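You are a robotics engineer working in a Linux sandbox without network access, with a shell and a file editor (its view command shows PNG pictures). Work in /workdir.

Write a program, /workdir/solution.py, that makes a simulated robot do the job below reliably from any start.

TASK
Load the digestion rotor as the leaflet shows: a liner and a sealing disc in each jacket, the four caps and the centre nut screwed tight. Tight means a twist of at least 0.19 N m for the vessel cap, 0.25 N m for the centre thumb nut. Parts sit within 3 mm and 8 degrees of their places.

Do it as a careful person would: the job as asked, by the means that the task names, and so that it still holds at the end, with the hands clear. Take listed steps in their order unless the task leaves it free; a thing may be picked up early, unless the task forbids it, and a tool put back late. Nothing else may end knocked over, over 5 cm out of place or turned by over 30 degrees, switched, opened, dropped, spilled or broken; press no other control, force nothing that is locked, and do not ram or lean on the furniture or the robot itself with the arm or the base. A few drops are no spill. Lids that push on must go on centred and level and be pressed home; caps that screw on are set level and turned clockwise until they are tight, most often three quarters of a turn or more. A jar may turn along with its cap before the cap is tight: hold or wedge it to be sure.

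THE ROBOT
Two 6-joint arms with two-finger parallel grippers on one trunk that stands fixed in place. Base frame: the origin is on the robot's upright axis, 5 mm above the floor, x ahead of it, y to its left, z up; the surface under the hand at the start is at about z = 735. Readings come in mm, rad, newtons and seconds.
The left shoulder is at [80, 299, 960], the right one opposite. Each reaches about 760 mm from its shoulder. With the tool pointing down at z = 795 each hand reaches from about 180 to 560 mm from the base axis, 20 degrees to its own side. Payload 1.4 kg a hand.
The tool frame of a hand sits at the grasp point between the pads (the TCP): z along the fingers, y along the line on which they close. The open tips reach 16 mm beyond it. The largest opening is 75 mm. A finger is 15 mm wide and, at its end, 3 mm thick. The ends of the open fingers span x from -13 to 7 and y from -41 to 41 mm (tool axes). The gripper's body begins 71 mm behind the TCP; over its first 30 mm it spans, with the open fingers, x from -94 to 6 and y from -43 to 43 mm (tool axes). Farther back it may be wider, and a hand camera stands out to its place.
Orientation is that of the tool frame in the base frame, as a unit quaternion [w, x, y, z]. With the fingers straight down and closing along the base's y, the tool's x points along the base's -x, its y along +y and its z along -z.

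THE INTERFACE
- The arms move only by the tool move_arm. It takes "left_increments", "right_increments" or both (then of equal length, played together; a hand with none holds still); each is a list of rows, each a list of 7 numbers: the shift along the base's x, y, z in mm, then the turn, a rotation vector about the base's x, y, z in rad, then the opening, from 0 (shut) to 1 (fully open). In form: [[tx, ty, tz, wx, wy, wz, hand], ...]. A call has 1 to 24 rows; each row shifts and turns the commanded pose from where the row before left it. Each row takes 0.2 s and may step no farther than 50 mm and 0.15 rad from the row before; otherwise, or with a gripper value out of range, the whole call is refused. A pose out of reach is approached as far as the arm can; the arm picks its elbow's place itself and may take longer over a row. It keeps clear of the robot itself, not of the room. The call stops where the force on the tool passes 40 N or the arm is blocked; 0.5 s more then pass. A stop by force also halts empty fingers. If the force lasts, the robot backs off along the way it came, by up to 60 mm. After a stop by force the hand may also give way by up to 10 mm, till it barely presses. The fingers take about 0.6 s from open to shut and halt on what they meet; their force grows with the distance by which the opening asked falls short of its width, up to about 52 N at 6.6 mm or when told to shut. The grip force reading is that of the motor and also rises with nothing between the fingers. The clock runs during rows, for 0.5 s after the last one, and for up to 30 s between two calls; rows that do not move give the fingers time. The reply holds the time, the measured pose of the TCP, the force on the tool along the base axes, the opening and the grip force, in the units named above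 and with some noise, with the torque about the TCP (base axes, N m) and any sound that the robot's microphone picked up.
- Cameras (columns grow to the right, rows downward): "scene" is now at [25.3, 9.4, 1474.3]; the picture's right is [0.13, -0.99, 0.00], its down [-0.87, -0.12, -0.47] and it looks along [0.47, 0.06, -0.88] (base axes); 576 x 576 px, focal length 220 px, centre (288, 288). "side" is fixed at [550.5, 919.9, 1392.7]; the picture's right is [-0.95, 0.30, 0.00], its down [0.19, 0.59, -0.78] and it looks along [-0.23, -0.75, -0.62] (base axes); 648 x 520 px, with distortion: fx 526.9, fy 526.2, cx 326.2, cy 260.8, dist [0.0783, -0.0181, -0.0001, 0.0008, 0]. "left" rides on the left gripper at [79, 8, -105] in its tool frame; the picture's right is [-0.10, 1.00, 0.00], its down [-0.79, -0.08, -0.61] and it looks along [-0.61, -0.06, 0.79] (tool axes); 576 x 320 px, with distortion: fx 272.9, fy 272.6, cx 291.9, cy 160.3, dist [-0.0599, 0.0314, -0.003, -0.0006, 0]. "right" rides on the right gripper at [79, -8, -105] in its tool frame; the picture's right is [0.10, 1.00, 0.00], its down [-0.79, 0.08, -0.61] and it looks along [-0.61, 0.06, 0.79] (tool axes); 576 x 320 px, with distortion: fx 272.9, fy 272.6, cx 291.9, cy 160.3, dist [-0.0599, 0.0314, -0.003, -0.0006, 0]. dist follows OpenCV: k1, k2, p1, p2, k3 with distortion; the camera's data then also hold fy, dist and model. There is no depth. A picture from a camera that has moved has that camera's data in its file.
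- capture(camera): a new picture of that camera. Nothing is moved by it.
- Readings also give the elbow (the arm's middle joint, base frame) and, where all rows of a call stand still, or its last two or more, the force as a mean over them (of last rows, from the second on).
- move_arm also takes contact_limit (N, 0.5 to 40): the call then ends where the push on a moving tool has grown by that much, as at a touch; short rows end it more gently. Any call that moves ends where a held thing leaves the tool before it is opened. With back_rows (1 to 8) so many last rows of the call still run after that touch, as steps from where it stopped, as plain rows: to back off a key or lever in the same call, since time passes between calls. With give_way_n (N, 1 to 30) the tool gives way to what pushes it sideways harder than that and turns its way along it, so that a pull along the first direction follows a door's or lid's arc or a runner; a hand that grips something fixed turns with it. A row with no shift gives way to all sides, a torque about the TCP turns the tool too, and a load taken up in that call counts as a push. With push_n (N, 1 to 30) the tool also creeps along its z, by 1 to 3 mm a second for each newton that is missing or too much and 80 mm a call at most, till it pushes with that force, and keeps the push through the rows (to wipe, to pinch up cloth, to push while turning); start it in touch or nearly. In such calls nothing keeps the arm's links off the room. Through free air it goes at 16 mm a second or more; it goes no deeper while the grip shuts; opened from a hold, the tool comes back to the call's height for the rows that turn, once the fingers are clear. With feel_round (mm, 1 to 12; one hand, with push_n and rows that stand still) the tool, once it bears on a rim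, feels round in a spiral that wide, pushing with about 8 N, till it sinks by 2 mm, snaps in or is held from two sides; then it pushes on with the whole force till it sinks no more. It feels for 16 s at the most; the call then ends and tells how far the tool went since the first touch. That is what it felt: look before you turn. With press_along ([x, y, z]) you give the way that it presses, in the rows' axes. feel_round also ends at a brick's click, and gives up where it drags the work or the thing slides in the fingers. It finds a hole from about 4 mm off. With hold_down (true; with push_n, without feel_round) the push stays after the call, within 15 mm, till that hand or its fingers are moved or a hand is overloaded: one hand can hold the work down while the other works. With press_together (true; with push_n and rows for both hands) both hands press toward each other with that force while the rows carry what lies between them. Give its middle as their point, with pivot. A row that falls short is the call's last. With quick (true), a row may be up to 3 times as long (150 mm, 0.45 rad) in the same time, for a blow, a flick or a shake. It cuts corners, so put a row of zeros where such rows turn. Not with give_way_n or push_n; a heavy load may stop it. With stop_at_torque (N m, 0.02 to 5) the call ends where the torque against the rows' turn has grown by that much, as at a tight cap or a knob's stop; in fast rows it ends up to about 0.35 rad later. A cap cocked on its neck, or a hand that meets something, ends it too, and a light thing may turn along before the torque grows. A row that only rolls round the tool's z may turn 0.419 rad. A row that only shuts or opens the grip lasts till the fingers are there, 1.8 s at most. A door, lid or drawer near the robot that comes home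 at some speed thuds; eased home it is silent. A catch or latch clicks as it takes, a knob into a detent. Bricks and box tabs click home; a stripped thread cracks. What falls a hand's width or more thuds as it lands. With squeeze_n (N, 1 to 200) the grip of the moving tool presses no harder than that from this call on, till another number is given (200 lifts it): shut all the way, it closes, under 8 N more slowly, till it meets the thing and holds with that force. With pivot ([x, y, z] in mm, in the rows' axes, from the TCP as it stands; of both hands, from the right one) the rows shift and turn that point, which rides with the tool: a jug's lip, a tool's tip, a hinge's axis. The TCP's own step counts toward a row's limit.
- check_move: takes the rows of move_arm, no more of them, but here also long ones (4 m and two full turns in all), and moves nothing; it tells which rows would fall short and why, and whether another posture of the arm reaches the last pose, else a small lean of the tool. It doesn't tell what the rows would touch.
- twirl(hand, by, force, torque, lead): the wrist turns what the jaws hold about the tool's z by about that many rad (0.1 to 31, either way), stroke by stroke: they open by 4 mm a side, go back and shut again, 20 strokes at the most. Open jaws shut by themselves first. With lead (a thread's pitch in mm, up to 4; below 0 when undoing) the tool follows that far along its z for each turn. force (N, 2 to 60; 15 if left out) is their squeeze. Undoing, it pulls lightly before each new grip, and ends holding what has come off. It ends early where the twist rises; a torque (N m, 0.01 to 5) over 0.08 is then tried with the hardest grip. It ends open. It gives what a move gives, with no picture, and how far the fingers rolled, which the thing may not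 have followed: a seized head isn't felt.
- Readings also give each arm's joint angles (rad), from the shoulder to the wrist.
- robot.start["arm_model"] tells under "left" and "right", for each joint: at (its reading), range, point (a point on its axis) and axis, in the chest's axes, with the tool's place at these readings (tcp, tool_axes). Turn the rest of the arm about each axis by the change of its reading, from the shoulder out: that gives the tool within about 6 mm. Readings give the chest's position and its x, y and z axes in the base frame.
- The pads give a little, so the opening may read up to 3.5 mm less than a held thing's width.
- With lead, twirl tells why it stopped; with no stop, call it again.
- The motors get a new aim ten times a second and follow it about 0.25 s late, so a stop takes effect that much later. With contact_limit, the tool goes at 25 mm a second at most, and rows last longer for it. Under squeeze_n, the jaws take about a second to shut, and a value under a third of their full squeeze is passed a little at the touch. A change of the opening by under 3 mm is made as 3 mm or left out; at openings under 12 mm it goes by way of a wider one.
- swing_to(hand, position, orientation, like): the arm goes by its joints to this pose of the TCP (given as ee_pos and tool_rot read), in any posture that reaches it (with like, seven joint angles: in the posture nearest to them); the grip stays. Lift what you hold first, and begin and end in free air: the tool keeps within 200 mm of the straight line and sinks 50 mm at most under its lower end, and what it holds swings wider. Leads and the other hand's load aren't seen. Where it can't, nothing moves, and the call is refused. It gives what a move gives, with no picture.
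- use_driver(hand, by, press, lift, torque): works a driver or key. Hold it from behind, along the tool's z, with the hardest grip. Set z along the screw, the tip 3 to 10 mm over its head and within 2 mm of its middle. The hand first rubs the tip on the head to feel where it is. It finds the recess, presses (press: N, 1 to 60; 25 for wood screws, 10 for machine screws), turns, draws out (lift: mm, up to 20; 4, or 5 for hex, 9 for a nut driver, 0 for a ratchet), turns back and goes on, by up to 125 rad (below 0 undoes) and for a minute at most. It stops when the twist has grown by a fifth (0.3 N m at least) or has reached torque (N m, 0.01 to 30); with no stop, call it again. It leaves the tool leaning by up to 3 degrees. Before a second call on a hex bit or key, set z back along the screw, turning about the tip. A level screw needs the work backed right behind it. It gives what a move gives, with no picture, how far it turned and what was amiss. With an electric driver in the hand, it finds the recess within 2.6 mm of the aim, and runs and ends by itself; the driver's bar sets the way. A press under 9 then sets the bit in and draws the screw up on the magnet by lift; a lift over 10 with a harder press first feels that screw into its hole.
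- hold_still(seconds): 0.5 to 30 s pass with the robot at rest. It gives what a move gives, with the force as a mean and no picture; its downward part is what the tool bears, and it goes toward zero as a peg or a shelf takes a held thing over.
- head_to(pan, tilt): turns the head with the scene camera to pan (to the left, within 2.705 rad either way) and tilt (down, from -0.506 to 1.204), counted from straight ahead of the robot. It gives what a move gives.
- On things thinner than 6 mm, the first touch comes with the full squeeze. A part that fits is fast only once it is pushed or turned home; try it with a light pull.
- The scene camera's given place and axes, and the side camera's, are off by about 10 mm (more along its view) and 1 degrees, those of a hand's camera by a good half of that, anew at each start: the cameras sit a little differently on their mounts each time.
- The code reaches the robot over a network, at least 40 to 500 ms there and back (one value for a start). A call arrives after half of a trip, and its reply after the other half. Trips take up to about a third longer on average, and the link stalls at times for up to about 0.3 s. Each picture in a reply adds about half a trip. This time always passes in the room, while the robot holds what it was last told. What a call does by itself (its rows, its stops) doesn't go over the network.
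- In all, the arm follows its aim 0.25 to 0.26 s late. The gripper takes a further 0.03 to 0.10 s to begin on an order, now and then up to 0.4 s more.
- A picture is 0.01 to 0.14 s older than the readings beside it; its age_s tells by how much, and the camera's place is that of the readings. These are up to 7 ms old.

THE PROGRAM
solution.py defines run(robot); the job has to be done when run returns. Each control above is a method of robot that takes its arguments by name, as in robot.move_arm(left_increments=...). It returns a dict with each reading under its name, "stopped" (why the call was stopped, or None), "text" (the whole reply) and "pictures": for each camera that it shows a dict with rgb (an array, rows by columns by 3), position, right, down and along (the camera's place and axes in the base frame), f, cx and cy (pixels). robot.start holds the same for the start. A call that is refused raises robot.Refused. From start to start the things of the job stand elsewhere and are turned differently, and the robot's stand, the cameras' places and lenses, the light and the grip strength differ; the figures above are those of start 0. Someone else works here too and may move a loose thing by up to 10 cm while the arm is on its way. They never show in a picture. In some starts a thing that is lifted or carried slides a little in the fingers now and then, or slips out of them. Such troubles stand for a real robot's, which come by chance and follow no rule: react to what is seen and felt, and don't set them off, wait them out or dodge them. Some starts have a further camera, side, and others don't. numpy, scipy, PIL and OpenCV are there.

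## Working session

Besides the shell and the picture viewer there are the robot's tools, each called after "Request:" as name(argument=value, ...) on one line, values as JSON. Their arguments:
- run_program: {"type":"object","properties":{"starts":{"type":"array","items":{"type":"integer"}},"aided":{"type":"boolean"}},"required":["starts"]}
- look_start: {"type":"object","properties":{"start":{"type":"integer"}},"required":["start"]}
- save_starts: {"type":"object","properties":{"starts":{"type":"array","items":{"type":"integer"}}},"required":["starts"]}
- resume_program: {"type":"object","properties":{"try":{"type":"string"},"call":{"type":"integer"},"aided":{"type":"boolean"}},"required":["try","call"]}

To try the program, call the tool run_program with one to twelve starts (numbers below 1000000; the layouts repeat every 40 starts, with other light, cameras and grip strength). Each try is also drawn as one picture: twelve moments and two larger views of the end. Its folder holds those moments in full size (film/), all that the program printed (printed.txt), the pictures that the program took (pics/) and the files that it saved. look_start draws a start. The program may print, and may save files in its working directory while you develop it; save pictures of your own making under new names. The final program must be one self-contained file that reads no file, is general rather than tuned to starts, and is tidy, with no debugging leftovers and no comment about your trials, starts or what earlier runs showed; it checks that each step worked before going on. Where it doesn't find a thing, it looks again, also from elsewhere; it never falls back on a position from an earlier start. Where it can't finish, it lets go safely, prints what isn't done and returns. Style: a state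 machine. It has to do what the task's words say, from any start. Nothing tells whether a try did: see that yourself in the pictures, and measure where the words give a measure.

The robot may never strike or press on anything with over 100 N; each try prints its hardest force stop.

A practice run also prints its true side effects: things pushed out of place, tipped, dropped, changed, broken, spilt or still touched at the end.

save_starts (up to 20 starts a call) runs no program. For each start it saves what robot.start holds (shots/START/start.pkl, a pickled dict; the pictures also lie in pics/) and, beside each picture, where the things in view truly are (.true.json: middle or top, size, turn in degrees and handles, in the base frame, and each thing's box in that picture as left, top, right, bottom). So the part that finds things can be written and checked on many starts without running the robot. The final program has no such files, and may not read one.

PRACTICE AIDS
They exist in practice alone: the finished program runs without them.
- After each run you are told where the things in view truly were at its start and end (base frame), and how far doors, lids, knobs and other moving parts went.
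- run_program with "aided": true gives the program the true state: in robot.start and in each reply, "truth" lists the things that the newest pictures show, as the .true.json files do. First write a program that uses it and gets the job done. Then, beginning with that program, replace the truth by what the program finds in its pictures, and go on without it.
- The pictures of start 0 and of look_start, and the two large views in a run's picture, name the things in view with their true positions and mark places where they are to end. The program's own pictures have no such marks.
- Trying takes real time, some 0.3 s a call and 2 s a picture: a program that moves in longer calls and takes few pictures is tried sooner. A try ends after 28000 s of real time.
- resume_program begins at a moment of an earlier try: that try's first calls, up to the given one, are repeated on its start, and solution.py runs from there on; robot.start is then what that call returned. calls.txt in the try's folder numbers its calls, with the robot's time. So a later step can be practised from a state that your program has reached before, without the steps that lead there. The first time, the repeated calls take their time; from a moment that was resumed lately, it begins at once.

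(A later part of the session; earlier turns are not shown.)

```bash
cd /workdir; sed -n 1,330p src/80_job.py
```

```text
# ---------------------------------------------------------------- the job

# A place for one part: the thing that takes it, and the foot of the seated part in that thing's frame.
Seat = namedtuple('Seat', 'kind base foot')
Thread = namedtuple('Thread', 'angle length torque')
SKEWS = (0.0, 0.8, -0.8)     # directions to look from, counted from the line between the shoulder and the thing
THREADS = {CAP.name: Thread(6 * PI, 7.5, 0.19), NUT.name: Thread(12.16 * PI, 7.6, 0.25)}


class Job:
    """The state machine: each state is a method that returns the next state."""

    def __init__(self, robot):
        self.robot, self.world = robot, World(robot.start)
        self.arms = {}
        self.arms.update({side: Arm(robot, self.world, side, self.arms) for side in SIDES})
        self.arm = self.arms['left']
        self.plan = None
        self.tight = set()
        self.turned = 0.0           # how far the cap or nut in work has been turned
        self.found = 0              # how many things the last search left located
        self.setbacks = Counter()   # by part and state
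        self.failed = []            # plans that did not work, and where the part was then

    def run(self):
        state = self.survey
        while state:
            try:
                state = state()
            except (Stopped, self.robot.Refused) as trouble:
                print('A move did not go through:', trouble)
                state = self.recover if self.may_retry(None, 'move', 40) else \
                    self.finish if self.may_retry(None, 'finish', 3) else self.report

    # ---- looking

    def use(self, side):
        if side != self.arm.side:
            self.arm.park()
        self.arm = self.arms[side]
        return self.arm

    def glance(self):
        return self.world.observe('scene', self.robot.capture(camera='scene')['pictures']['scene'])

    def overview(self):
        for arm in self.arms.values():
            arm.park()
        return self.glance()

    def look_at(self, target, skew=0.0, sides=None):
        sides = sides or sorted(SIDES, key=lambda side: side != self.arm.side)
        side, q = viewing_angles(self.world, sides, target, skew)
        if side is None:
            return None
        arm = self.use(side)
        arm.gap = FULL_GAP
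        arm.travel(q)
        return arm.look()

    def look_past(self, p, R):
        """Look at the rotor from beside this pose, at which the held shield would hide it."""
        arm, obstacles = self.arm, Obstacles(self.world)
        places, shape = (p + 120 * R[:, 1], p - 120 * R[:, 1]), np.vstack([hand_points(arm.tool.gap), carried_points(arm.held())])
        costs = [posture_cost(arm.tool, place, R, shape, obstacles, 0) + 0.02 * apart(place, arm.tool.pose()[0]) for place in places]
        if min(costs) < math.inf:
            arm.reach(places[np.argmin(costs)], R)
            arm.look()

    def dismiss(self, part):
        self.world.dismissed += [] if part.certain else [(part.kind, part.centre())]
        part.parent = None

    def find_in(self, view):
        """Find missing parts in a view, and look more closely at those that may be something else."""
        world = self.world
        for _ in range(30):
            world.find_missing(view)
            part = next((part for part in world.parts if part.parent is world.bench and not part.certain), None)
            if part is None:
                break
            view = self.look_at(part.centre(), SKEWS[world.dismissals(part.kind, part.centre()) % 3])
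            if not part.certain:
                self.dismiss(part)

    # ---- planning

    def may_retry(self, part, step, limit):
        self.setbacks[part, step] += 1
        return self.setbacks[part, step] <= limit

    def note_failure(self):
        self.failed.append((self.plan, self.plan.part.centre()))

    def failures(self, part, within=math.inf):
        return [plan for plan, place in self.failed if plan.part is part and apart(place, part.centre()) < within]

    def taking_costs(self, part):
        costs = bench_costs(self.world, part, grip_place(part)) + 3 * len(self.failures(part, 20))
        for plan in self.failures(part):
            likeness = np.exp(-(wrap(YAWS - plan.yaw) / 0.5) ** 2 - ((TILTS[:, None] - plan.tilt) / 0.3) ** 2)
            costs[SIDES.index(plan.side)] += 3 * likeness
        return costs

    def seated(self, kind, base=None):
        return [part for part in self.world.parts
                if part.kind is kind and isinstance(part.parent, Thing) and base in (None, part.parent)]

    def slack(self):
        return [part for part in self.seated(CAP) + self.seated(NUT) if part not in self.tight]

    def open_seats(self, kind):
        rotor = self.world.rotor
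        if kind is JACKET:
            return [Seat(kind, rotor, socket + up(kind.seat)) for socket in SOCKETS
                    if all(apart(socket, jacket.p) > 20 for jacket in self.seated(JACKET))]
        bases, floor = ([rotor], 0) if kind.count == 1 else (self.seated(JACKET), JACKET.seat)
        return [Seat(kind, base, up(kind.seat - floor)) for base in bases if not self.seated(kind, base)]

    def around(self, kind, base):
        """The obstacles for a hand that works on a part of this kind: all but the stack that the part is on."""
        stack = [part for part in self.world.loose(kind) if part.perched()]
        if base is not self.world.rotor:
            stack += [base] + [part for part in self.world.parts if part.parent is base]
        elif kind is not JACKET:
            stack += [base] + self.seated(kind)
        return Obstacles(self.world, stack)

    @staticmethod
    def place_of(seat):
        p, R = seat.base.pose()
        mouth = p + R @ (seat.foot + up(seat.kind.entry - seat.kind.seat))
        return mouth - up(seat.kind.entry - seat.kind.seat)

    def make_plan(self, parts, seats):
        """The cheapest way to bring one of the upright parts to one of the seats, if need be by way of the bench."""
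        world, kind = self.world, parts[0].kind
        taking = [self.taking_costs(part) for part in parts]
        putting = [posture_costs(world, self.place_of(seat) + up(kind.grip), release_gap(kind),
                                 self.around(kind, seat.base), kind.entry - kind.seat + 22) + low_view(kind) for seat in seats]
        plans = []
        for part, take in zip(parts, taking):
            turn = bearing(world.rotor.R[:, 0]) - bearing(part.R[:, 0]) if part.flats_known else None
            for seat, put in zip(seats, putting):
                cost, side, tilt, yaw = best_pair(take, put, turn)
                plans.append(Plan(cost + (side != self.arm.side), part, side, tilt, yaw, seat))
        if min(plan.cost for plan in plans) > 6:
            part, take = min(zip(parts, taking), key=lambda pair: pair[1].min())
            plans.append(plan_relay(world, part, take, putting))
        return cheapest(plans)

    def plan_aside(self, part):
        return plan_relay(self.world, part, self.taking_costs(part), [low_view(part.kind)[None]])

    def plan_ahead(self):
        """How to bring out, while there is still room, a part that the loaded rotor would shut in."""
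        world, (middle, _) = self.world, self.world.rotor.pose()
        loaded = Obstacles(world, world.parts, [(*middle[:2], SHIELD.radius, middle[2] + SHIELD.seat)])
        for part in world.parts:
            if part.parent is world.bench and part.upright() and apart(part.p, middle) < 300 and \
                    posture_costs(world, grip_place(part), pick_gap(part.kind), loaded, HOVER).min() > 15:
                plan = self.plan_aside(part)
                plan = plan if plan.cost < DRAG_COST else cheapest([plan, plan_dragging(world, part)])
                if plan.cost < math.inf and self.may_retry(part, 'ahead', 6):
                    return plan
        return NO_PLAN

    def plan_taking(self, parts):
        """How to seat one of the parts, or else how to stand one up."""
        upright = [part for part in parts if part.upright()]
        plans = [self.make_plan(upright, self.open_seats(parts[0].kind))] if upright else []
        if cheapest(plans).cost > DRAG_COST:
            plans += [plan_righting(self.world, part, 7 * len(self.failures(part, 20))) for part in parts if part not in upright]
        return cheapest(plans)

    def plan_clearing(self, part):
        """How to set aside a neighbour that is in the way of taking a part."""
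        bench = self.world.bench
        neighbours = [other for other in self.world.parts if other is not part and other.parent is bench and
                      other.upright() and apart(other.p, part.centre()) < other.kind.radius + other.kind.height + 45]
        plans = [self.plan_aside(other) for other in neighbours if self.setbacks[other, 'set down'] < 3]
        plan = cheapest([plan._replace(cost=0.3 * plan.cost + 0.1 * apart(plan.part.p, part.centre())) for plan in plans if plan.part])
        if plan.cost == math.inf:
            return NO_PLAN
        for other in neighbours:
            other.parent = None
        onward = self.plan_taking([part]).cost
        for other in neighbours:
            other.parent = bench
        return plan._replace(cost=plan.cost + onward)

    def plan_step(self, kind):
        """How to take the next part of a kind, or else how to make room for that."""
        parts = [part for part in self.world.loose(kind) if len(self.failures(part)) < 10]
        parts = [part for part in parts if part.perched()] or parts
        plans = [self.plan_taking(parts)] if parts else []
        if cheapest(plans).cost > 20:
            plans += [self.plan_clearing(part) for part in parts]
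        if cheapest(plans).cost > DRAG_COST:
            plans += [plan_dragging(self.world, part, 4 * self.setbacks[part, 'drag'])
                      for part in parts if part.p[2] < 50 and self.setbacks[part, 'drag'] < 8]
        return cheapest(plans)

    def upright_tilt(self):
        """The tilt of the tool at which its part is upright."""
        axis = self.arm.held().R[:, 2]
        return math.atan2(-axis[0], -axis[2])

    def holding_pose(self, foot, yaw):
        """The pose of the tool, at this yaw, that holds its part upright with the foot there."""
        part, R = self.arm.held(), tool_axes(yaw, self.upright_tilt())
        R = swing(R @ part.R[:, 2], up(1)) @ R
        return foot - R @ part.p, R

    def leaving_pose(self, spot, R):
        """The pose of the tool, with about these axes, at which its part rests on a spot of the bench."""
        part = self.arm.held()
        foot, axes = resting_pose(part.kind, R @ part.R[:, 2])
        R = swing(R @ part.R[:, 2], axes[:, 2]) @ R
        return spot + foot - R @ part.p, R

    def plan_leaving(self):
        """A spot and the tool's axes to leave its part with: as planned, or else upright, or else as it was taken."""
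        world, plan, part = self.world, self.plan, self.arm.held()
        spots = ([] if plan.spot is None else [plan.spot]) + free_spots(world, part, 12)
        ways = ([plan.laying] if plan.laying else []) + [(None, self.upright_tilt()), (None, plan.tilt)]
        obstacles, shape = Obstacles(world), hand_points(pick_gap(part.kind))
        least, best = math.inf, (np.r_[part.centre()[:2], world.bench.p[2]], self.arm.tool.pose()[1])
        for rank, ((wanted, tilt), spot) in enumerate(itertools.product(ways, spots)):
            for yaw in YAWS if least > 2 * rank + 10 else []:
                R = tool_axes(yaw, tilt)
                cost = 2 * rank + posture_cost(self.arm.tool, *self.leaving_pose(spot, R), shape, obstacles, HOVER)
                cost += 0 if wanted is None else 8 * abs(wrap(yaw - wanted))
                if cost < least:
                    least, best = cost, (spot, R)
        return best

    def matching_yaw(self, yaw):
        """The nearest yaw of the tool at which a held jacket's flats match the sockets'."""
        part = self.arm.held()
        if part.kind is not JACKET or not self.plan.seat:
            return yaw
        flats = self.holding_pose(np.zeros(3), yaw)[1] @ part.R[:, 0]
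        return yaw + wrap(bearing(self.world.rotor.R[:, 0]) - bearing(flats), PI / 3)

    def best_holding_yaw(self, foot, obstacles, rise):
        shape = hand_points(release_gap(self.arm.held().kind))
        yaws = {round(wrap(self.matching_yaw(yaw)), 4) for yaw in YAWS}
        cost, yaw = min((posture_cost(self.arm.tool, *self.holding_pose(foot, yaw), shape, obstacles, rise), yaw)
                        for yaw in yaws)
        return yaw if cost < math.inf else None

    def over_seat(self, height):
        """The pose that holds the part over its seat; after two misses the aim is varied in a spiral."""
        misses = self.setbacks[self.plan.part, 'insert']
        shift = rz(2.4 * misses) @ [1.5 * math.sqrt(max(0, misses - 1)), 0, height]
        return self.holding_pose(self.place_of(self.plan.seat) + shift, self.matching_yaw(self.plan.yaw))

    def height_over_seat(self):
        return self.plan.part.pose()[0][2] - self.place_of(self.plan.seat)[2]

    def touched_rotor(self, hard=1.0):
        self.world.rotor.loosen(hard * np.array([.5, .5, 0, 0, 0, .01]))

    def misfit(self, foot, allowed):
        """Look at the part just let go: how far it is from sitting level with its foot there. None if it is gone."""
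        world, part, base = self.world, self.plan.part, self.plan.seat.base
        R, misfit = rz(bearing(part.pose_in(base)[1][:, 0])), 0.0
        part.put(world.bench, *part.pose_in(world.bench), [3, 3, 4, .06, .06, .05])
        view = self.arm.look()
        world.find_seated(view, part, base, foot, R)
        if part.seen_in is view:
            p, axes = part.pose_in(base)
            misfit = max(p[2] - foot[2], 22 * lean(axes), 0.4 * apart(p, foot))
        if misfit < allowed:
            part.put(base, foot, R, [.3, .3, .1, 0, 0, .02] if base is world.rotor else np.zeros(6))
        return misfit if part.seen_in is view or not world.gone(view, part) else None

    def take_back(self, lost=False):
        """Count a part that does not sit in its seat as loose, or as lost."""
        part, bench = self.plan.part, self.world.bench
        part.put(bench, *part.pose_in(bench), [2, 2, 2, .05, .05, .05])
        if lost:
            self.dismiss(part)
        self.note_failure()
        return self.choose

    def give_up(self, kind):
        """Forget the loose parts of a kind, of which none can be taken, and search for others."""
        world = self.world
        world.stances = (STANDING, FALLEN, PROPPED)
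        world.dismissed = 3 * [(kind, part.centre()) for part in world.loose(kind)]
        for part in world.loose(kind):
            part.parent = None
        self.failed.clear()
        return self.search

    def turn(self, target):
        """Turn the seated cap or nut stroke by stroke until it has been turned so far clockwise in all.

        True if the twist has stopped the hand twice running before that."""
        part, seat, kind = self.plan.part, self.plan.seat, self.plan.part.kind
        thread, sense, stops = THREADS[kind.name], np.sign(target - self.turned), 0
        lowest = self.place_of(seat) + up(kind.grip - thread.length)
        costs = posture_costs(self.world, lowest, release_gap(kind), self.around(kind, seat.base), 35)
        side, tilt, low, high = best_stroke(costs, self.arm.side)
        arm, middle = self.use(side), (low + high) / 2

        def pose(yaw, rise=0.0):
            R = tool_axes(yaw, tilt)
            return grip_place(part) + up(rise - 1) - R @ GRIP_POINT, R

        def arc(start, end, step, rise=0.0):
            yaws = np.linspace(start, end, math.ceil(abs(end - start) / step) + 1)[1:]
            path = [arm.tool.solve(*pose(yaw, rise)) for yaw in yaws]
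            if any(q is None for q in path):
                raise Stopped('the stroke is out of reach')
            return path

        def yaw_now():
            return middle + wrap(tool_yaw(arm.tool.pose()[1]) - middle)

        arm.gap = release_gap(kind)
        arm.reach(*pose(middle, 28))
        arm.look()
        if arm.off_by(*pose(middle, 28), GRIP_POINT) > 20:
            raise Stopped('the rotor has moved')
        arm.settle(*pose(middle, 28), GRIP_POINT, 3.5)
        arm.glide((*pose(middle), 6))
        while stops < 2 and sense * (target - self.turned) > 0:
```

```bash
cd /workdir; sed -n 331,640p src/80_job.py
```

```text
            start, end = middle + sense * (high - middle) * np.array([not stops, -1])
            arm.follow(arc(yaw_now(), start, 0.3), quick=True)
            self.touched_rotor(1 + 4 * stops)
            arm.look()
            arm.settle(*pose(start), GRIP_POINT, 2.5)
            arm.grip(0)
            start = yaw_now()
            brisk = 0 if stops else thread.angle - 1 - self.turned
            slow_from = end if sense < 0 else max(end, start - max(0.08, brisk))
            try:
                arm.follow(arc(start, slow_from, 0.22, -1.5 * sense) + arc(slow_from, end, 0.04, -1.5), free=False,
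                           quick=True, stop_at_torque=thread.torque + (0.05 if sense > 0 else 0.5))
                stops = 0
            except Stopped:
                stops = stops + 1 if abs(start - yaw_now()) < 0.35 or sense > 0 and self.turned > thread.angle + 1 else 1
            self.turned += start - yaw_now()
            part.p = seat.foot - up(thread.length * np.clip(self.turned / thread.angle, 0, 1))
            arm.grip(release_gap(kind))
        arm.rise(30)
        self.touched_rotor(5)
        return stops == 2

    def abandon(self):
        """Note that the plan did not work, and get the hand free for another."""
        self.note_failure()
        if self.arm.held():
            self.plan.part.flats_known = False
            return self.set_down
        self.arm.rise(HOVER)
        return self.choose

    # ---- states

    def survey(self):
        """Find everything from above, then learn each arm's errors by looking at the rotor."""
        world = self.world
        for side in SIDES:
            world.fit_fingers(world.view(side, self.robot.start['pictures'][side]))
        view = self.overview()
        world.find_bench(view)
        world.find_missing(view)
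        world.clutter = Clutter(world, view)
        for spot in grid((420, 560, 280), (0, 180, -180, 360, -360), [world.bench.p[2] + 30]):
            if world.rotor.parent is None:
                self.look_at(spot)
        if world.rotor.parent is None:
            return self.finish
        for side in ('right', 'left'):
            for skew in (0.8, -0.8):
                self.look_at(world.rotor.pose()[0] + up(30), skew, [side])
        return self.search

    def search(self):
        """Look for what is missing from the head, then from the hands till every spot of the bench has been seen."""
        world = self.world
        for _ in range(3):
            dismissed, view = len(world.dismissed), self.overview()
            self.find_in(view)
            if len(world.dismissed) == dismissed:
                break
        spots = 30 * np.unique(np.rint(world.spots / 30), axis=0) + world.bench.p + up(10)
        for thing in world.located():
            spots = spots[norm(spots[:, :2] - thing.centre()[:2]) > thing.kind.radius + 12]
        unlikely = 400.0 * world.plainly_shown(view, spots) + 10 * np.maximum(0, CHEST_PLATE[1][0] - spots[:, 0]) + \
            (norm(spots[:, :2] - self.plan.part.centre()[:2]) if self.plan else spots[:, 0] - spots[:, 1] / 4)
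        spots, skew = spots[np.argsort(unlikely)], SKEWS[self.setbacks[None, 'search'] % 3]
        while len(spots) and world.missing():
            view = self.look_at(spots[0], skew)
            seen = world.plainly_shown(view, spots) | (norm(spots - spots[0]) < 45) if view else np.arange(len(spots)) == 0
            spots = spots[~seen]
            self.find_in(view)
        self.found, world.stances = len(world.located()), (STANDING, FALLEN)
        return self.choose

    def choose(self):
        """Take the leaflet's next step."""
        world = self.world
        self.glance()
        if len(world.located()) < self.found:
            return self.search
        kind = next((kind for kind in LEAFLET_ORDER if self.open_seats(kind)), None)
        plan = self.plan_ahead() if kind is JACKET and not self.seated(JACKET) else NO_PLAN
        plan = plan if plan.cost < math.inf else self.plan_step(kind)
        if plan.cost == math.inf:
            return self.give_up(kind) if kind and self.may_retry(None, 'search', 4) else self.finish
        self.plan = plan
        if plan.dragging is not None:
            return self.drag
        return self.inspect if kind is JACKET and plan.seat and not plan.part.flats_known else self.approach

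    def drag(self):
        """Set the shut fingertips on the part and draw it along the bench."""
        plan, part, (offset, R) = self.plan, self.plan.part, self.plan.dragging
        arm = self.use(plan.side)
        self.setbacks[part, 'drag'] += 1
        arm.gap, step = DRAG_GAP, (plan.spot - top_of(part)) / 5
        arm.reach(top_of(part) + offset + up(25), R)
        part.loosen([2, 2, 0, 0, 0, 0])
        arm.look()
        if part.parent is None or arm.off_by(top_of(part) + offset + up(25), R, GRIP_POINT) > 15:
            return self.choose
        start = top_of(part) + offset
        arm.settle(start + up(9), R, GRIP_POINT, 2)
        arm.glide((start - up(9), R, 4), free=False)
        for count in range(1, 6):
            arm.glide((start + count * step - up(9), R, 4), free=False)
            part.put(self.world.bench, part.p + step / 2, part.R, [6, 6, .2, .003, .003, .1])
            view = arm.look()
            if part.seen_in is not view or apart(arm.tool.pose()[0], top_of(part) + offset) > 6:
                break
        part.flats_known = False
        arm.rise(HOVER)
        arm.look()
        return self.choose

    def inspect(self):
        """See how the jacket's foot is turned, and plan the grasp accordingly."""
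        jacket = self.plan.part
        for skew in SKEWS:
            if jacket.parent and not jacket.flats_known:
                view = self.look_at(jacket.pose()[0] + up(20), skew, [self.plan.side])
                if view and jacket.seen_in is view:
                    self.world.find_flats(view, jacket)
        if jacket.parent:
            self.plan = self.make_plan([jacket], self.open_seats(JACKET))
        return self.approach if jacket.parent and self.plan.cost < math.inf else self.choose

    def approach(self):
        """Bring the open hand over the part and look at it closely."""
        plan, part = self.plan, self.plan.part
        arm = self.use(plan.side)
        expected, R = grip_place(part), tool_axes(plan.yaw, plan.tilt, plan.bank)
        arm.gap = pick_gap(part.kind)
        arm.reach(expected + up(HOVER) - R @ GRIP_POINT, R)
        part.loosen([2, 2, 0, 0, 0, 0])
        view = arm.look()
        if part.seen_in is view and self.world.find_ends(view, part):
            return self.choose if self.may_retry(part, 'ends', 8) else self.abandon()
        if part.seen_in is view and apart(grip_place(part), expected) < 12:
            return self.grasp
        self.note_failure()
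        if part.seen_in is not view and self.world.showing(view, part)[1] > 0.4:
            self.dismiss(part)
            self.find_in(view)
        return self.choose

    def grasp(self):
        """Lower the fingers round the part, shut them, check the width between them, and lift."""
        arm, part, kind = self.arm, self.plan.part, self.plan.part.kind
        expected, R = grip_place(part), tool_axes(self.plan.yaw, self.plan.tilt, self.plan.bank)
        arm.glide((expected + up(24) - R @ GRIP_POINT, R, 10), (expected - R @ GRIP_POINT, R, 6))
        view = arm.look()
        part.parent = self.world.bench      # from so low down, something else may hide it
        if arm.off_by(grip_place(part) - R @ GRIP_POINT, R, GRIP_POINT) > 10:
            return self.abandon()
        if kind is JACKET and part.seen_in is view:
            self.world.find_flats(view, part)
        arm.settle(grip_place(part) - R @ GRIP_POINT, R, GRIP_POINT, 1.8)
        arm.grip(0)
        if abs(arm.tool.gap - kind.width) > 4:
            arm.grip(pick_gap(kind))
            return self.abandon()
        p, axes = part.pose_in(arm.tool)
        held, axes = (p + axes[:, 2] * kind.grip) * [1, 0, 1], swing(axes[:, 2], axes[:, 2] * [1, 0, 1]) @ axes
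        part.put(arm.tool, held - axes[:, 2] * kind.grip, axes, [1, .4, 1, .012, .015, .02], GRIP_POINT)
        arm.rise(40)
        self.setbacks[part, 'insert'] = self.setbacks[part, 'align'] = 0
        return self.carry if self.plan.seat else self.set_down

    def set_down(self):
        """Put the held part on a free spot, to take it again in a better way."""
        arm, part, (spot, R) = self.arm, self.arm.held(), self.plan_leaving()
        self.plan = self.plan._replace(seat=None)
        self.setbacks[part, 'set down'] += 1
        arm.reach(*self.leaving_pose(spot + up(30), R))
        arm.look()
        arm.glide((*self.leaving_pose(spot + up(8), R), 10), (*self.leaving_pose(spot - up(2), R), 3), free=False)
        middle, R = part.centre() * [1, 1, 0], part.pose()[1]
        foot, axes = resting_pose(part.kind, R[:, 2])
        arm.grip(pick_gap(part.kind))
        part.put(self.world.bench, middle + foot, axes @ rz(bearing(R[:, 0] @ axes)), [3, 3, .2, .003, .003, .1])
        arm.rise(HOVER)
        arm.look()
        return self.choose

    def carry(self):
        arm, seat, kind = self.arm, self.plan.seat, self.plan.part.kind
        rise = kind.entry - kind.seat + 22
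        yaw = self.best_holding_yaw(self.place_of(seat), self.around(kind, seat.base), rise)
        if yaw is None:
            return self.set_down
        self.plan = self.plan._replace(yaw=yaw)
        if kind is SHIELD:
            self.look_past(*self.over_seat(rise))
        arm.reach(*self.over_seat(rise))
        return self.align

    def align(self):
        """Look at the held part and its seat together, and bring the one just over the other."""
        arm, part = self.arm, self.plan.part
        height = part.kind.entry - part.kind.seat + 5
        for count in range(4):
            view = arm.look()
            if not self.world.find_held(view, part):
                return self.abandon()
            if part.kind is JACKET and not part.flats_known:
                self.world.find_flats(view, part)
            if arm.off_by(*self.over_seat(self.height_over_seat()), np.array([-50, 0, -100])) > 20:
                return self.carry if self.may_retry(part, 'align', 8) else self.abandon()
            if count and arm.off_by(*self.over_seat(height), part.p) < 1.3:
                break
            arm.settle(*self.over_seat(height), part.p, 1.3)
        return self.insert

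    def insert(self):
        """Lower the part into its seat; if it does not go in, aim again. A jacket is twisted till its flats match."""
        arm, part = self.arm, self.plan.part
        entry, keyed = part.kind.entry - part.kind.seat, part.kind is JACKET
        home, tries = min(0.6 * entry, 7), 3 * part.flats_known if keyed else 30 if part.kind is SHIELD else 6
        arm.glide((*self.over_seat(max(-4, entry - 11)), 2.5), free=False)
        if keyed or entry > 8 and self.height_over_seat() < entry - 4.5:
            arm.glide((*self.over_seat(-3), 6), free=False)
        for twist in (0.05, 0.05, 0.05, -0.2, -0.05, -0.05, 0.15):
            if keyed and self.height_over_seat() > home:
                part.R = part.R @ rz(twist)
                arm.glide((*self.over_seat(-3), 6), free=False)
        self.touched_rotor()
        if self.height_over_seat() < home:
            if part.kind is SHIELD:
                self.world.rotor.p = part.pose()[0] * [1, 1, 0]
                self.touched_rotor(10)
            return self.release
        arm.rise(entry + 9 - self.height_over_seat(), 6)
        return self.align if self.may_retry(part, 'insert', tries) else self.abandon()

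    def release(self):
        arm, part = self.arm, self.plan.part
        arm.grip(part.kind.width + 3.5)
        arm.grip(release_gap(part.kind))
        part.put(self.world.bench, *part.pose_in(self.world.bench), [2, 2, 2, .05, .05, .05])
        arm.rise(30)
        return self.check

    def check(self):
        """See that the part sits in its seat; a cap or the nut may stand a little proud until its thread catches."""
        threaded = self.plan.part.kind.name in THREADS
        allowed, self.turned = 3.4 if threaded else 2.4, 0.0
        misfit = self.misfit(self.plan.seat.foot, allowed)
        if misfit is None or misfit >= allowed:
            return self.take_back(lost=misfit is None)
        return self.screw if threaded else self.choose

    def screw(self):
        """Turn a cap or the nut until it is tight, and see that it has gone down its thread."""
        thread = THREADS[self.plan.part.kind.name]
        stopped = self.turn(thread.angle + 20)
        allowed = 5.0 if self.turned > thread.angle - 2 else 2.4
        misfit = self.misfit(self.plan.seat.foot - up(thread.length), allowed)
        if misfit is None:
            return self.take_back(lost=True)
        if not stopped or misfit >= allowed:
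            return self.unscrew
        self.tight.add(self.plan.part)
        return self.choose

    def unscrew(self):
        """Undo a cap or nut that has jammed or not caught, to set it on afresh."""
        self.turned = min(self.turned, THREADS[self.plan.part.kind.name].angle)
        return self.finish if self.turn(-3) else self.take_back()

    def recover(self):
        """After a move has ended early, back away and find out how things stand."""
        arm, plan, part = self.arm, self.plan, self.arm.held()
        self.touched_rotor(5)
        if part and not arm.empty():
            arm.rise(40)
            return self.carry if plan.seat and self.may_retry(part, 'align', 8) else self.abandon()
        if part:
            part.put(None, *part.pose(), np.zeros(6))
        arm.grip(min(FULL_GAP, max(arm.gap, release_gap(plan.part.kind) if plan else 0)))
        if part and plan.seat and apart(part.p, self.place_of(plan.seat)) < 8:
            arm.rise(15)
            return self.check
        arm.rise(40)
        if plan and plan.part in self.slack():
            return self.screw
        if plan and not part:
            self.note_failure()
        return self.choose

    def finish(self):
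        """Put down what is held and take the hands away."""
        if self.arm.held():
            self.set_down()
        for arm in self.arms.values():
            arm.park()
        return self.report

    def report(self):
        undone = ['%d x %s not in place' % (kind.count - len(self.seated(kind)), kind.name)
                  for kind in LEAFLET_ORDER if len(self.seated(kind)) < kind.count]
        undone += ['a %s not tight' % part.kind.name for part in self.slack()]
        print('Not done: ' + ', '.join(undone) if undone else 'The rotor is loaded; the caps and the nut are tight.')


def run(robot):
    Job(robot).run()
```

```bash
cd /workdir; cat dev/hook.py; cat dev/dbg.py; cat dev/T_drop.py dev/T_noscrew.py; cat dev/rp.py; cat dev/r1.py; cat dev/ed.py; cat dev/st.py; cat dev/lg.sh
```

```text
# ================= development hooks (not part of the final program)
import sys, os, time, pickle, traceback, types
np.set_printoptions(precision=1, suppress=True, linewidth=220)
_G = types.SimpleNamespace(**globals())
class Spy:
    def __init__(s, r, n=0): s.r, s.start, s.Refused, s.n, s.t, s.truth, s.job = r, r.start, r.Refused, n, 0, None, None
    def __getattr__(s, name):
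        def call(**kw):
            s.n += 1; d = getattr(s.r, name)(**kw); s.t = d.get('time_s', s.t)
            if name == 'capture': s.truth = d.get('truth')
            else:
                k = 'left' if 'left_increments' in kw else 'right'; rows = kw.get(k + '_increments', [])
                a = s.job.arms[k]; q = read_angles(k, d)
                with open('moves.pkl', 'ab') as f: pickle.dump((s.n, s.t, k, kw, {x: d[x] for x in d if x.startswith(k) or x == 'stopped'}, a.aim, q), f)
                print('     #%d %s %s n%d t%.0f' % (s.n, name[:4], k[0], len(rows), s.t), 'p', np.array(d[k + '_ee_pos']), 'e', forward(q)[0] - forward(a.aim)[0], np.rint((q - a.aim) * 1e3).astype(int), 'F', np.rint(d[k + '_force']).astype(int), 'Tz', d[k + '_wrist_torque'][2], 'gap', d[k + '_finger_gap'], *['%s=%s' % i for i in kw.items() if 'incr' not in i[0]])
                for ln in d['text'].split('\n'):
                    if not ln.startswith(('time_s', 'left_', 'right_', 'chest', 'head', 'left joints', 'right joints')): print('   |', ln[:260])
            return d
        return call
def _short(t): return t.kind.name.split()[-1][0]
_fails = []
def _hook(spy):
    conf, fm = World.confirm, World.find_missing
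    def confirm(W, v, t):
        r = conf(W, v, t)
        if r is False: _fails.append(t)
        return r
    def find_missing(W, v):
        if v is None: return
        before = W.located(); t0 = time.process_time(); fm(W, v)
        print('      found', *['%s%s s%.2f lean%.0f' % (t.kind.name, t.p.round(), t.support, np.degrees(lean(t.R))) for t in W.located() if t not in before], 'missing', [k.name for k in W.missing()], 'cpu%.1f' % (time.process_time() - t0))
        cv2.imwrite('v%04d.jpg' % spy.n, overlay(_G, W, v, 1.5)[..., ::-1])
    World.confirm, World.find_missing = confirm, find_missing
    fs, ff, fh = World.find_seated, World.find_flats, World.find_held
    def find_seated(W, v, t, base, foot, R):
        r = fs(W, v, t, base, foot, R); print('      SEATED', t.kind.name.split()[-1], r, *(t.p - foot).round(1), 'lean %.1f' % np.degrees(lean(t.R)), 'sup %.2f' % t.support)
        cv2.imwrite('v%04d.jpg' % spy.n, overlay(_G, W, v, 1.5)[..., ::-1]); return r
    def find_flats(W, v, t):
        ff(W, v, t); c = [u for u in spy.truth or [] if u['name'] == 'pressure jacket' and norm(u['centre'] - t.centre()) < 30]
        print('      FLATS', t.flats_known, '%.2f' % v.mm_per_pixel(t.centre()), *['%.1f' % wrap(u['yaw'] - np.degrees(bearing(t.pose()[1][:, 0])), 60) for u in c])
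    def find_held(W, v, t):
        seen = t.seen_in is v; r = fh(W, v, t)
        if not seen: print('      FINDHELD', r if t.seen_in is v or not r else 'Blind', t.support)
        return r
    World.find_seated, World.find_flats, World.find_held = find_seated, find_flats, find_held
    tn, fe = Job.turn, World.find_ends
    def turn(j, target):
        r = tn(j, target); print('turned %.2f of %.2f' % (j.turned, target), r); return r
    def find_ends(W, v, t):
        r = fe(W, v, t)
        if r: print('      FLIPPED')
        return r
    Job.turn, World.find_ends = turn, find_ends
    obs = World.observe
    def observe(W, name, picture, *a, **k):
        t0 = time.process_time()
        if SNAP: _save(spy, 'o%04d' % spy.n, (name, picture, a, k, spy.truth))
        before = W.located(); _fails.clear(); v = obs(W, name, picture, *a, **k)
        print('   #%d look %s cpu%.1f' % (spy.n, name, time.process_time() - t0), 'bench %.1f' % W.bench.p[2], 'rotor', W.rotor.p[:2], '%.3f' % bearing(W.rotor.R[:, 0]),
              *['%s%d' % (_short(t), 100 * t.support) for t in W.located() if t.seen_in is v], *['!%s%s' % (_short(t), t.p[:2].round()) for t in _fails], *['GONE %s' % _short(t) for t in before if not t.parent])
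        for t in W.parts:
            if isinstance(t.parent, Tool): print('      held', t.p + t.R[:, 2] * t.kind.grip - GRIP_POINT, 'lean %.1f' % np.degrees(lean(t.pose()[1])), 'sup %.2f' % t.support)
        part = spy.job.plan and spy.job.plan.part
        if spy.truth and part and part.parent:
            c = [t for t in spy.truth if NAMES.get(t['name']) == part.kind.name and norm(t['centre'] - part.centre()) < 30]
            if c: print('      truth', c[0]['centre'], c[0]['centre'] - part.centre(), 'yaw', c[0]['yaw'], '%.1f' % wrap(c[0]['yaw'] - np.degrees(bearing(part.pose()[1][:, 0])), 60), 'tilt', c[0]['tilt'])
            seat = spy.job.plan.seat
            if c and seat and isinstance(part.parent, Tool):
                ref = [u['centre'] - b.centre() for b in spy.job.seated(JACKET) for u in spy.truth if u['name'] == 'pressure jacket' and norm(u['centre'] - b.centre()) < 25 and seat.base in (b, W.rotor)]
                if ref: print('      REL', part.kind.name.split()[-1], *((c[0]['centre'] - part.centre() - np.mean(ref, 0)) @ rz(spy.job.plan.yaw)).round(1), '%.1f' % spy.job.plan.tilt)
        cv2.imwrite('v%04d.jpg' % spy.n, overlay(_G, W, v, 1.5)[..., ::-1])
        return v
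    World.observe = observe
def _save(spy, name, extra):
    class P(pickle.Pickler):
        def persistent_id(s, o):
            if o is spy: return 'robot'
            if isinstance(o, View): return 'view'
            if isinstance(o, Clutter):
                if not hasattr(o, 'saved'): o.saved = True; np.save('clutter.npy', o.field.astype(np.int16))
                return 'clutter'
            if o is spy.job.world.spots: return 'spots'
            if isinstance(o, Kind): return 'kind:' + o.name
            if isinstance(o, type) and globals().get(o.__name__) is o and o.__module__ == __name__: return 'class:' + o.__name__
    with open('snaps.pkl', 'ab') as f:
        import io; b = io.BytesIO(); j = spy.job
        pass
        P(b).dump((j, extra)); pickle.dump((name, b.getvalue()), f)
def _load(folder, name, spy):
    import io
    class U(pickle.Unpickler):
        def persistent_load(s, k):
            if k == 'robot': return spy
            if k == 'view': return 'old view'
            if k == 'clutter':
                c = Clutter.__new__(Clutter); c.field = np.load(folder + '/clutter.npy').astype(float); return c
            if k.startswith('kind:'): return next(x for x in LEAFLET_ORDER + (ROTOR,) if x.name == k[5:])
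            return globals()[k[6:]]
    with open(folder + '/snaps.pkl', 'rb') as f:
        while True:
            n, b = pickle.load(f)
            if n == name: break
    j, extra = U(io.BytesIO(b)).load()
    if j.world.clutter: j.world.clutter.bench = j.world.bench
    return j, extra
class _Quit(BaseException): pass
def run(robot):
    out = sys.stdout; sys.stdout = open('out.txt', 'w', buffering=1); T0 = time.time()
    spy = Spy(robot); _hook(spy); first = None
    if RESUME:
        spy.n = RESUME[1]; job, first = _load('/workdir/runs/' + RESUME[0], 's%04d' % RESUME[1], spy)
        fresh = Job.__new__(Job)
    else: job = Job(spy)
    spy.job = job; depth = [0]; counts = {}
    def wrap_state(name):
        f = getattr(Job, name)
        def g(self):
            p = self.plan; counts[name] = counts.get(name, 0) + 1
            print('== #%d t%.0f w%.0f' % (spy.n, spy.t, time.time() - T0), name, *(() if not p or name == 'choose' else (p.part.kind.name, self.world.parts.index(p.part), p.part.pose()[0], p.side, 'cost %.1f tilt %.2f yaw %.2f' % (p.cost, p.tilt, wrap(p.yaw)), p.spot if p.spot is not None else '')))
            _save(spy, 's%04d' % spy.n, name)
            if eval(UNTIL): raise _Quit
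            return f(self)
        g.__name__ = name; setattr(Job, name, g)
    names = list(Job.__dict__); 
    for name in names[names.index('survey'):]:
        if callable(Job.__dict__[name]) and Job.__dict__[name].__code__.co_argcount == 1 : wrap_state(name)
    if first: Job.survey = getattr(Job, RESUME[2] if len(RESUME) > 2 else first)
    try: job.run()
    except _Quit: print('quit')
    except Exception: traceback.print_exc(file=sys.stdout); print(traceback.format_exc()[-400:], file=out)
    print('t%.0f w%.0f n%d' % (spy.t, time.time() - T0, spy.n), [len(job.seated(k)) for k in LEAFLET_ORDER], len(job.tight), *['%s%d' % (k[:6], v) for k, v in counts.items()], file=out)
    print('bias', [a.bias for a in job.arms.values()], 'errors', *[t.errors * 1e3 for t in job.world.tools.values()], sep='\n')
    sys.stdout = out
"""drawing helpers (development only)"""
import numpy as np, cv2
def overlay(S, W, view, sc=2):
    im=cv2.resize(np.clip(view.rgb,0,255).astype(np.uint8),None,fx=sc,fy=sc,interpolation=cv2.INTER_CUBIC)
    scene=W.located(); labels=[]
    hand=view.camera.parent is not W.head
    outs=[S.Outline.of_thing(view,t,scene) for t in scene if (t.centre()-view.eye)@view.axes[:,2]>20]
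    if hand: outs.append(S.Outline.of_fingers(view,view.camera.parent))
    for o in outs:
        if len(o.points)<1: continue
        o.search(2); px=S.Outline.trace(view,o.frame,o.points,o.tangents)[1]; good=(o.trust>0.15)&(abs(o.misses())<1.3)
        for u,g in zip(px,good): cv2.circle(im,tuple(int(round((v+.5)*sc*16-8)) for v in u),12,(0,255,0) if g else (255,0,255),-1,cv2.LINE_AA,4)
        if hasattr(o.frame,'kind'): labels.append((px.mean(0)*sc,'%s%d%s'%(o.frame.kind.name.split()[-1][0],100*o.support(),'!' if o.frame.seen_in is not view else '')))
    if hand: im=np.ascontiguousarray(im[::-1,::-1])
    for u,t in labels:
        if hand: u=np.array(im.shape[1::-1])-u
        cv2.putText(im,t,(int(u[0])+8,int(u[1])-8),0,.4,(255,255,0),1,cv2.LINE_AA)
    return im
NAMES={'pressure jacket':'jacket','sample liner':'liner','sealing disc':'sealing disc','vessel cap':'cap','rotor shield':'shield'}

_rng = None; _count = [None]; _ndrop = Counter()
_grasp, _init = Job.grasp, Job.__init__
def grasp(self):
    global _rng
    _rng = _rng or np.random.default_rng(int(self.robot.start['left_ee_pos'][0] * 1000))
    part = self.plan.part
    _count[0] = int(_rng.integers(4, 12)) if _rng.random() < (PDROP if self.plan.seat else 0.1) and _ndrop[part] < NDROP else None
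    return _grasp(self)
Job.grasp = grasp
class _Dropper:
    def __init__(s, r, job): s.r, s.job = r, job
    def __getattr__(s, n): return getattr(s.r, n)
    def move_arm(s, **kw):
        key = next(k for k in kw if 'incr' in k); rows = kw[key]; part = s.job.arm.held()
        if part and _count[0] is not None and rows[0][6] == 0:
            if _count[0] < len(rows):
                k = _count[0]; _count[0] = None; _ndrop[part] += 1
                rows = rows[:k] + [r[:6] + [(part.kind.width + 8) / 75] for r in (rows[k:k + 2] + [[0] * 7])[:2]] + [[0] * 6 + [(part.kind.width + 8) / 75], [0] * 7]
                d = dict(s.r.move_arm(**{key: rows})); d['stopped'] = 'TESTDROP the held thing ' + part.kind.name
                return d
            _count[0] -= len(rows)
        return s.r.move_arm(**kw)
def _init2(self, robot):
    _init(self, robot)
    for a in self.arms.values(): a.robot = _Dropper(robot, self)
Job.__init__ = _init2
PDROP, NDROP = 0.5, 1

def screw(self):
    self.tight.add(self.plan.part)
    return self.choose
Job.screw = screw
import os; os.environ['OMP_NUM_THREADS']='1'; os.environ['OPENBLAS_NUM_THREADS']='1'
import hooked as S, pickle, io, sys, glob
from hooked import *
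from PIL import Image
class _Dropper: pass
_Dropper.__module__="hooked"; S._Dropper=_Dropper
def snaps(run, kind='o', only=None):
    folder=glob.glob('/workdir/runs/'+run)[0]
    cache={}
    class U(pickle.Unpickler):
        def persistent_load(s,k):
            if k=='robot': return None
            if k=='view': return 'old view'
            if k=='spots': return None
            if k=='clutter':
                c=Clutter.__new__(Clutter); c.field=np.load(folder+'/clutter.npy',mmap_mode='r'); return c
            if k.startswith('kind:'): return next(x for x in LEAFLET_ORDER+(ROTOR,) if x.name==k[5:])
            return getattr(S,k[6:])
    with open(folder+'/snaps.pkl','rb') as f:
        while True:
            try: n,b=pickle.load(f)
            except EOFError: return
            if n[0] in kind and (only is None or int(n[1:]) in only):
                j,e=U(io.BytesIO(b)).load()
                if j.world.clutter: j.world.clutter.bench=j.world.bench
                W=j.world
                if W.spots is None:
                    if 'sp' not in cache and W.bench_edges: sp=workspace(2.7); cache['sp']=sp[W.from_edge(sp)>-50]
                    W.spots=cache.get('sp',None) if W.bench_edges else workspace(2.7)
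                yield int(n[1:]),j,e
def save(ims,cols,f='/workdir/v/a.png'):
    h=max(i.shape[0] for i in ims); w=max(i.shape[1] for i in ims)
    ims=[np.pad(i,((0,h-i.shape[0]),(0,w-i.shape[1]),(0,0))) for i in ims]
    while len(ims)%cols: ims.append(0*ims[0])
    Image.fromarray(np.vstack([np.hstack(ims[i:i+cols]) for i in range(0,len(ims),cols)])).save(f)
def crop(W,v,t,sc=5,size=(90,150),gamma=.7):
    im=overlay(S,W,v,sc); c=v.project(t.centre())
    if v.camera.parent is not W.head: c=np.array([v.width,v.height])-1-c
    im=np.pad(im,((500,500),(500,500),(0,0))); x,y=(c*sc).astype(int)+500
    return (255*(im[y-size[1]*sc//2:y+size[1]*sc//2,x-size[0]*sc//2:x+size[0]*sc//2]/255)**gamma).astype(np.uint8)
def raw(W,v,c,sc=2,size=(130,150),gamma=.7):
    im=np.clip(v.rgb,0,255).astype(np.uint8); c=v.project(c)
    if v.camera.parent is not W.head: im=im[::-1,::-1]; c=np.array([v.width,v.height])-1-c
    im=np.pad(im,((500,500),(500,500),(0,0))); x,y=np.clip(c,-300,800).astype(int)+500
    im=cv2.resize(im[y-size[1]//2:y+size[1]//2,x-size[0]//2:x+size[0]//2],None,fx=sc,fy=sc,interpolation=cv2.INTER_CUBIC)
    return (255*(im/255)**gamma).astype(np.uint8)
def label(im,t):
    im=np.ascontiguousarray(im); cv2.putText(im,t,(3,12),0,.45,(255,255,0),1,cv2.LINE_AA); return im
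from rp import *
ims=[]
for run,ns in eval(sys.argv[1]):
  for n,j,(name,pic,a,k,truth) in snaps(run,'o',ns):
    W=j.world; p=j.plan.part; c=p.centre() if p.parent else p.centre()+W.bench.p; v=W.observe(name,pic)
    ims.append(label(raw(W,v,c),'%s %d %.2f'%(run[-2:],n,p.support)))
save(ims,6)
import glob
def sub(old,new,count=1):
    hits=[f for f in glob.glob('/workdir/src/*.py') if old in open(f).read()]
    assert len(hits)==1,(len(hits),old[:80])
    s=open(hits[0]).read(); assert count==0 or s.count(old)==count,(s.count(old),old[:80])
    open(hits[0],'w').write(s.replace(old,new))
def block(start,end,new):
    hits=[f for f in glob.glob('/workdir/src/*.py') if start in open(f).read()]
    assert len(hits)==1,(len(hits),start)
    s=open(hits[0]).read(); assert s.count(start)==1,start
    a=s.index(start); b=s.index(end,a+len(start)) if end else len(s)
    open(hits[0],'w').write(s[:a]+new+s[b:])
import sys,re
run,a,b=sys.argv[1],int(sys.argv[2]),int(sys.argv[3]); n=0; out=''
for l in open('/workdir/runs/%s/out.txt'%run):
    m=re.search(r'#(\d+)',l); n=int(m.group(1)) if m else n
    if not a<=n<=b: continue
    w=l.split(); t=re.sub(r'\[ +','[',re.sub(r' +',' ',l.strip())); t=re.sub(r'(\d\d+)\.\d?(?=[ \]])',r'\1',t)
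    if l.startswith('=='):
        if w[4] in('approach','drag'): out+='\n'+w[1]+' '+' '.join(t.split()[4:]).replace('approach ','').replace('sealing ','')
        elif w[4]!='choose': out+=' |'+w[4][:4]
    elif w[:1]==['truth']: out+=' T'+w[-1]
    elif w[:1]==['held']: out+=' h'+w[-3].split('.')[0]
    elif w[:1]==['FLIPPED']: out+=' FLIP'
    elif w[:1]==['FINDHELD']: out+=' H'+w[1][0]
    elif w[:1]==['found'] and w[1]!='missing': out+=' F#%d '%n+t[6:].split('missing')[0].replace('sealing ','')
    elif 'GONE' in l: out+=' GONE'+l.split('GONE')[1].strip()
    elif l.startswith('A move'): out+=' <'+l[27:45]+'>'
print(out)
#!/bin/bash
# lg.sh run from to [grep -v pattern]
awk -v a=$2 -v b=$3 '{ if (match($0,/#[0-9]+/)) n=substr($0,RSTART+1,RLENGTH-1)+0; if (n>=a && n<=b) print }' /workdir/runs/$1/out.txt | grep -Ev "${4:-^$}" | tr -s ' ' | sed -e 's/\[ /[/g; s/ cpu[0-9.]*//; s/ bench [0-9.]*//' | cut -c1-${W:-190}
```

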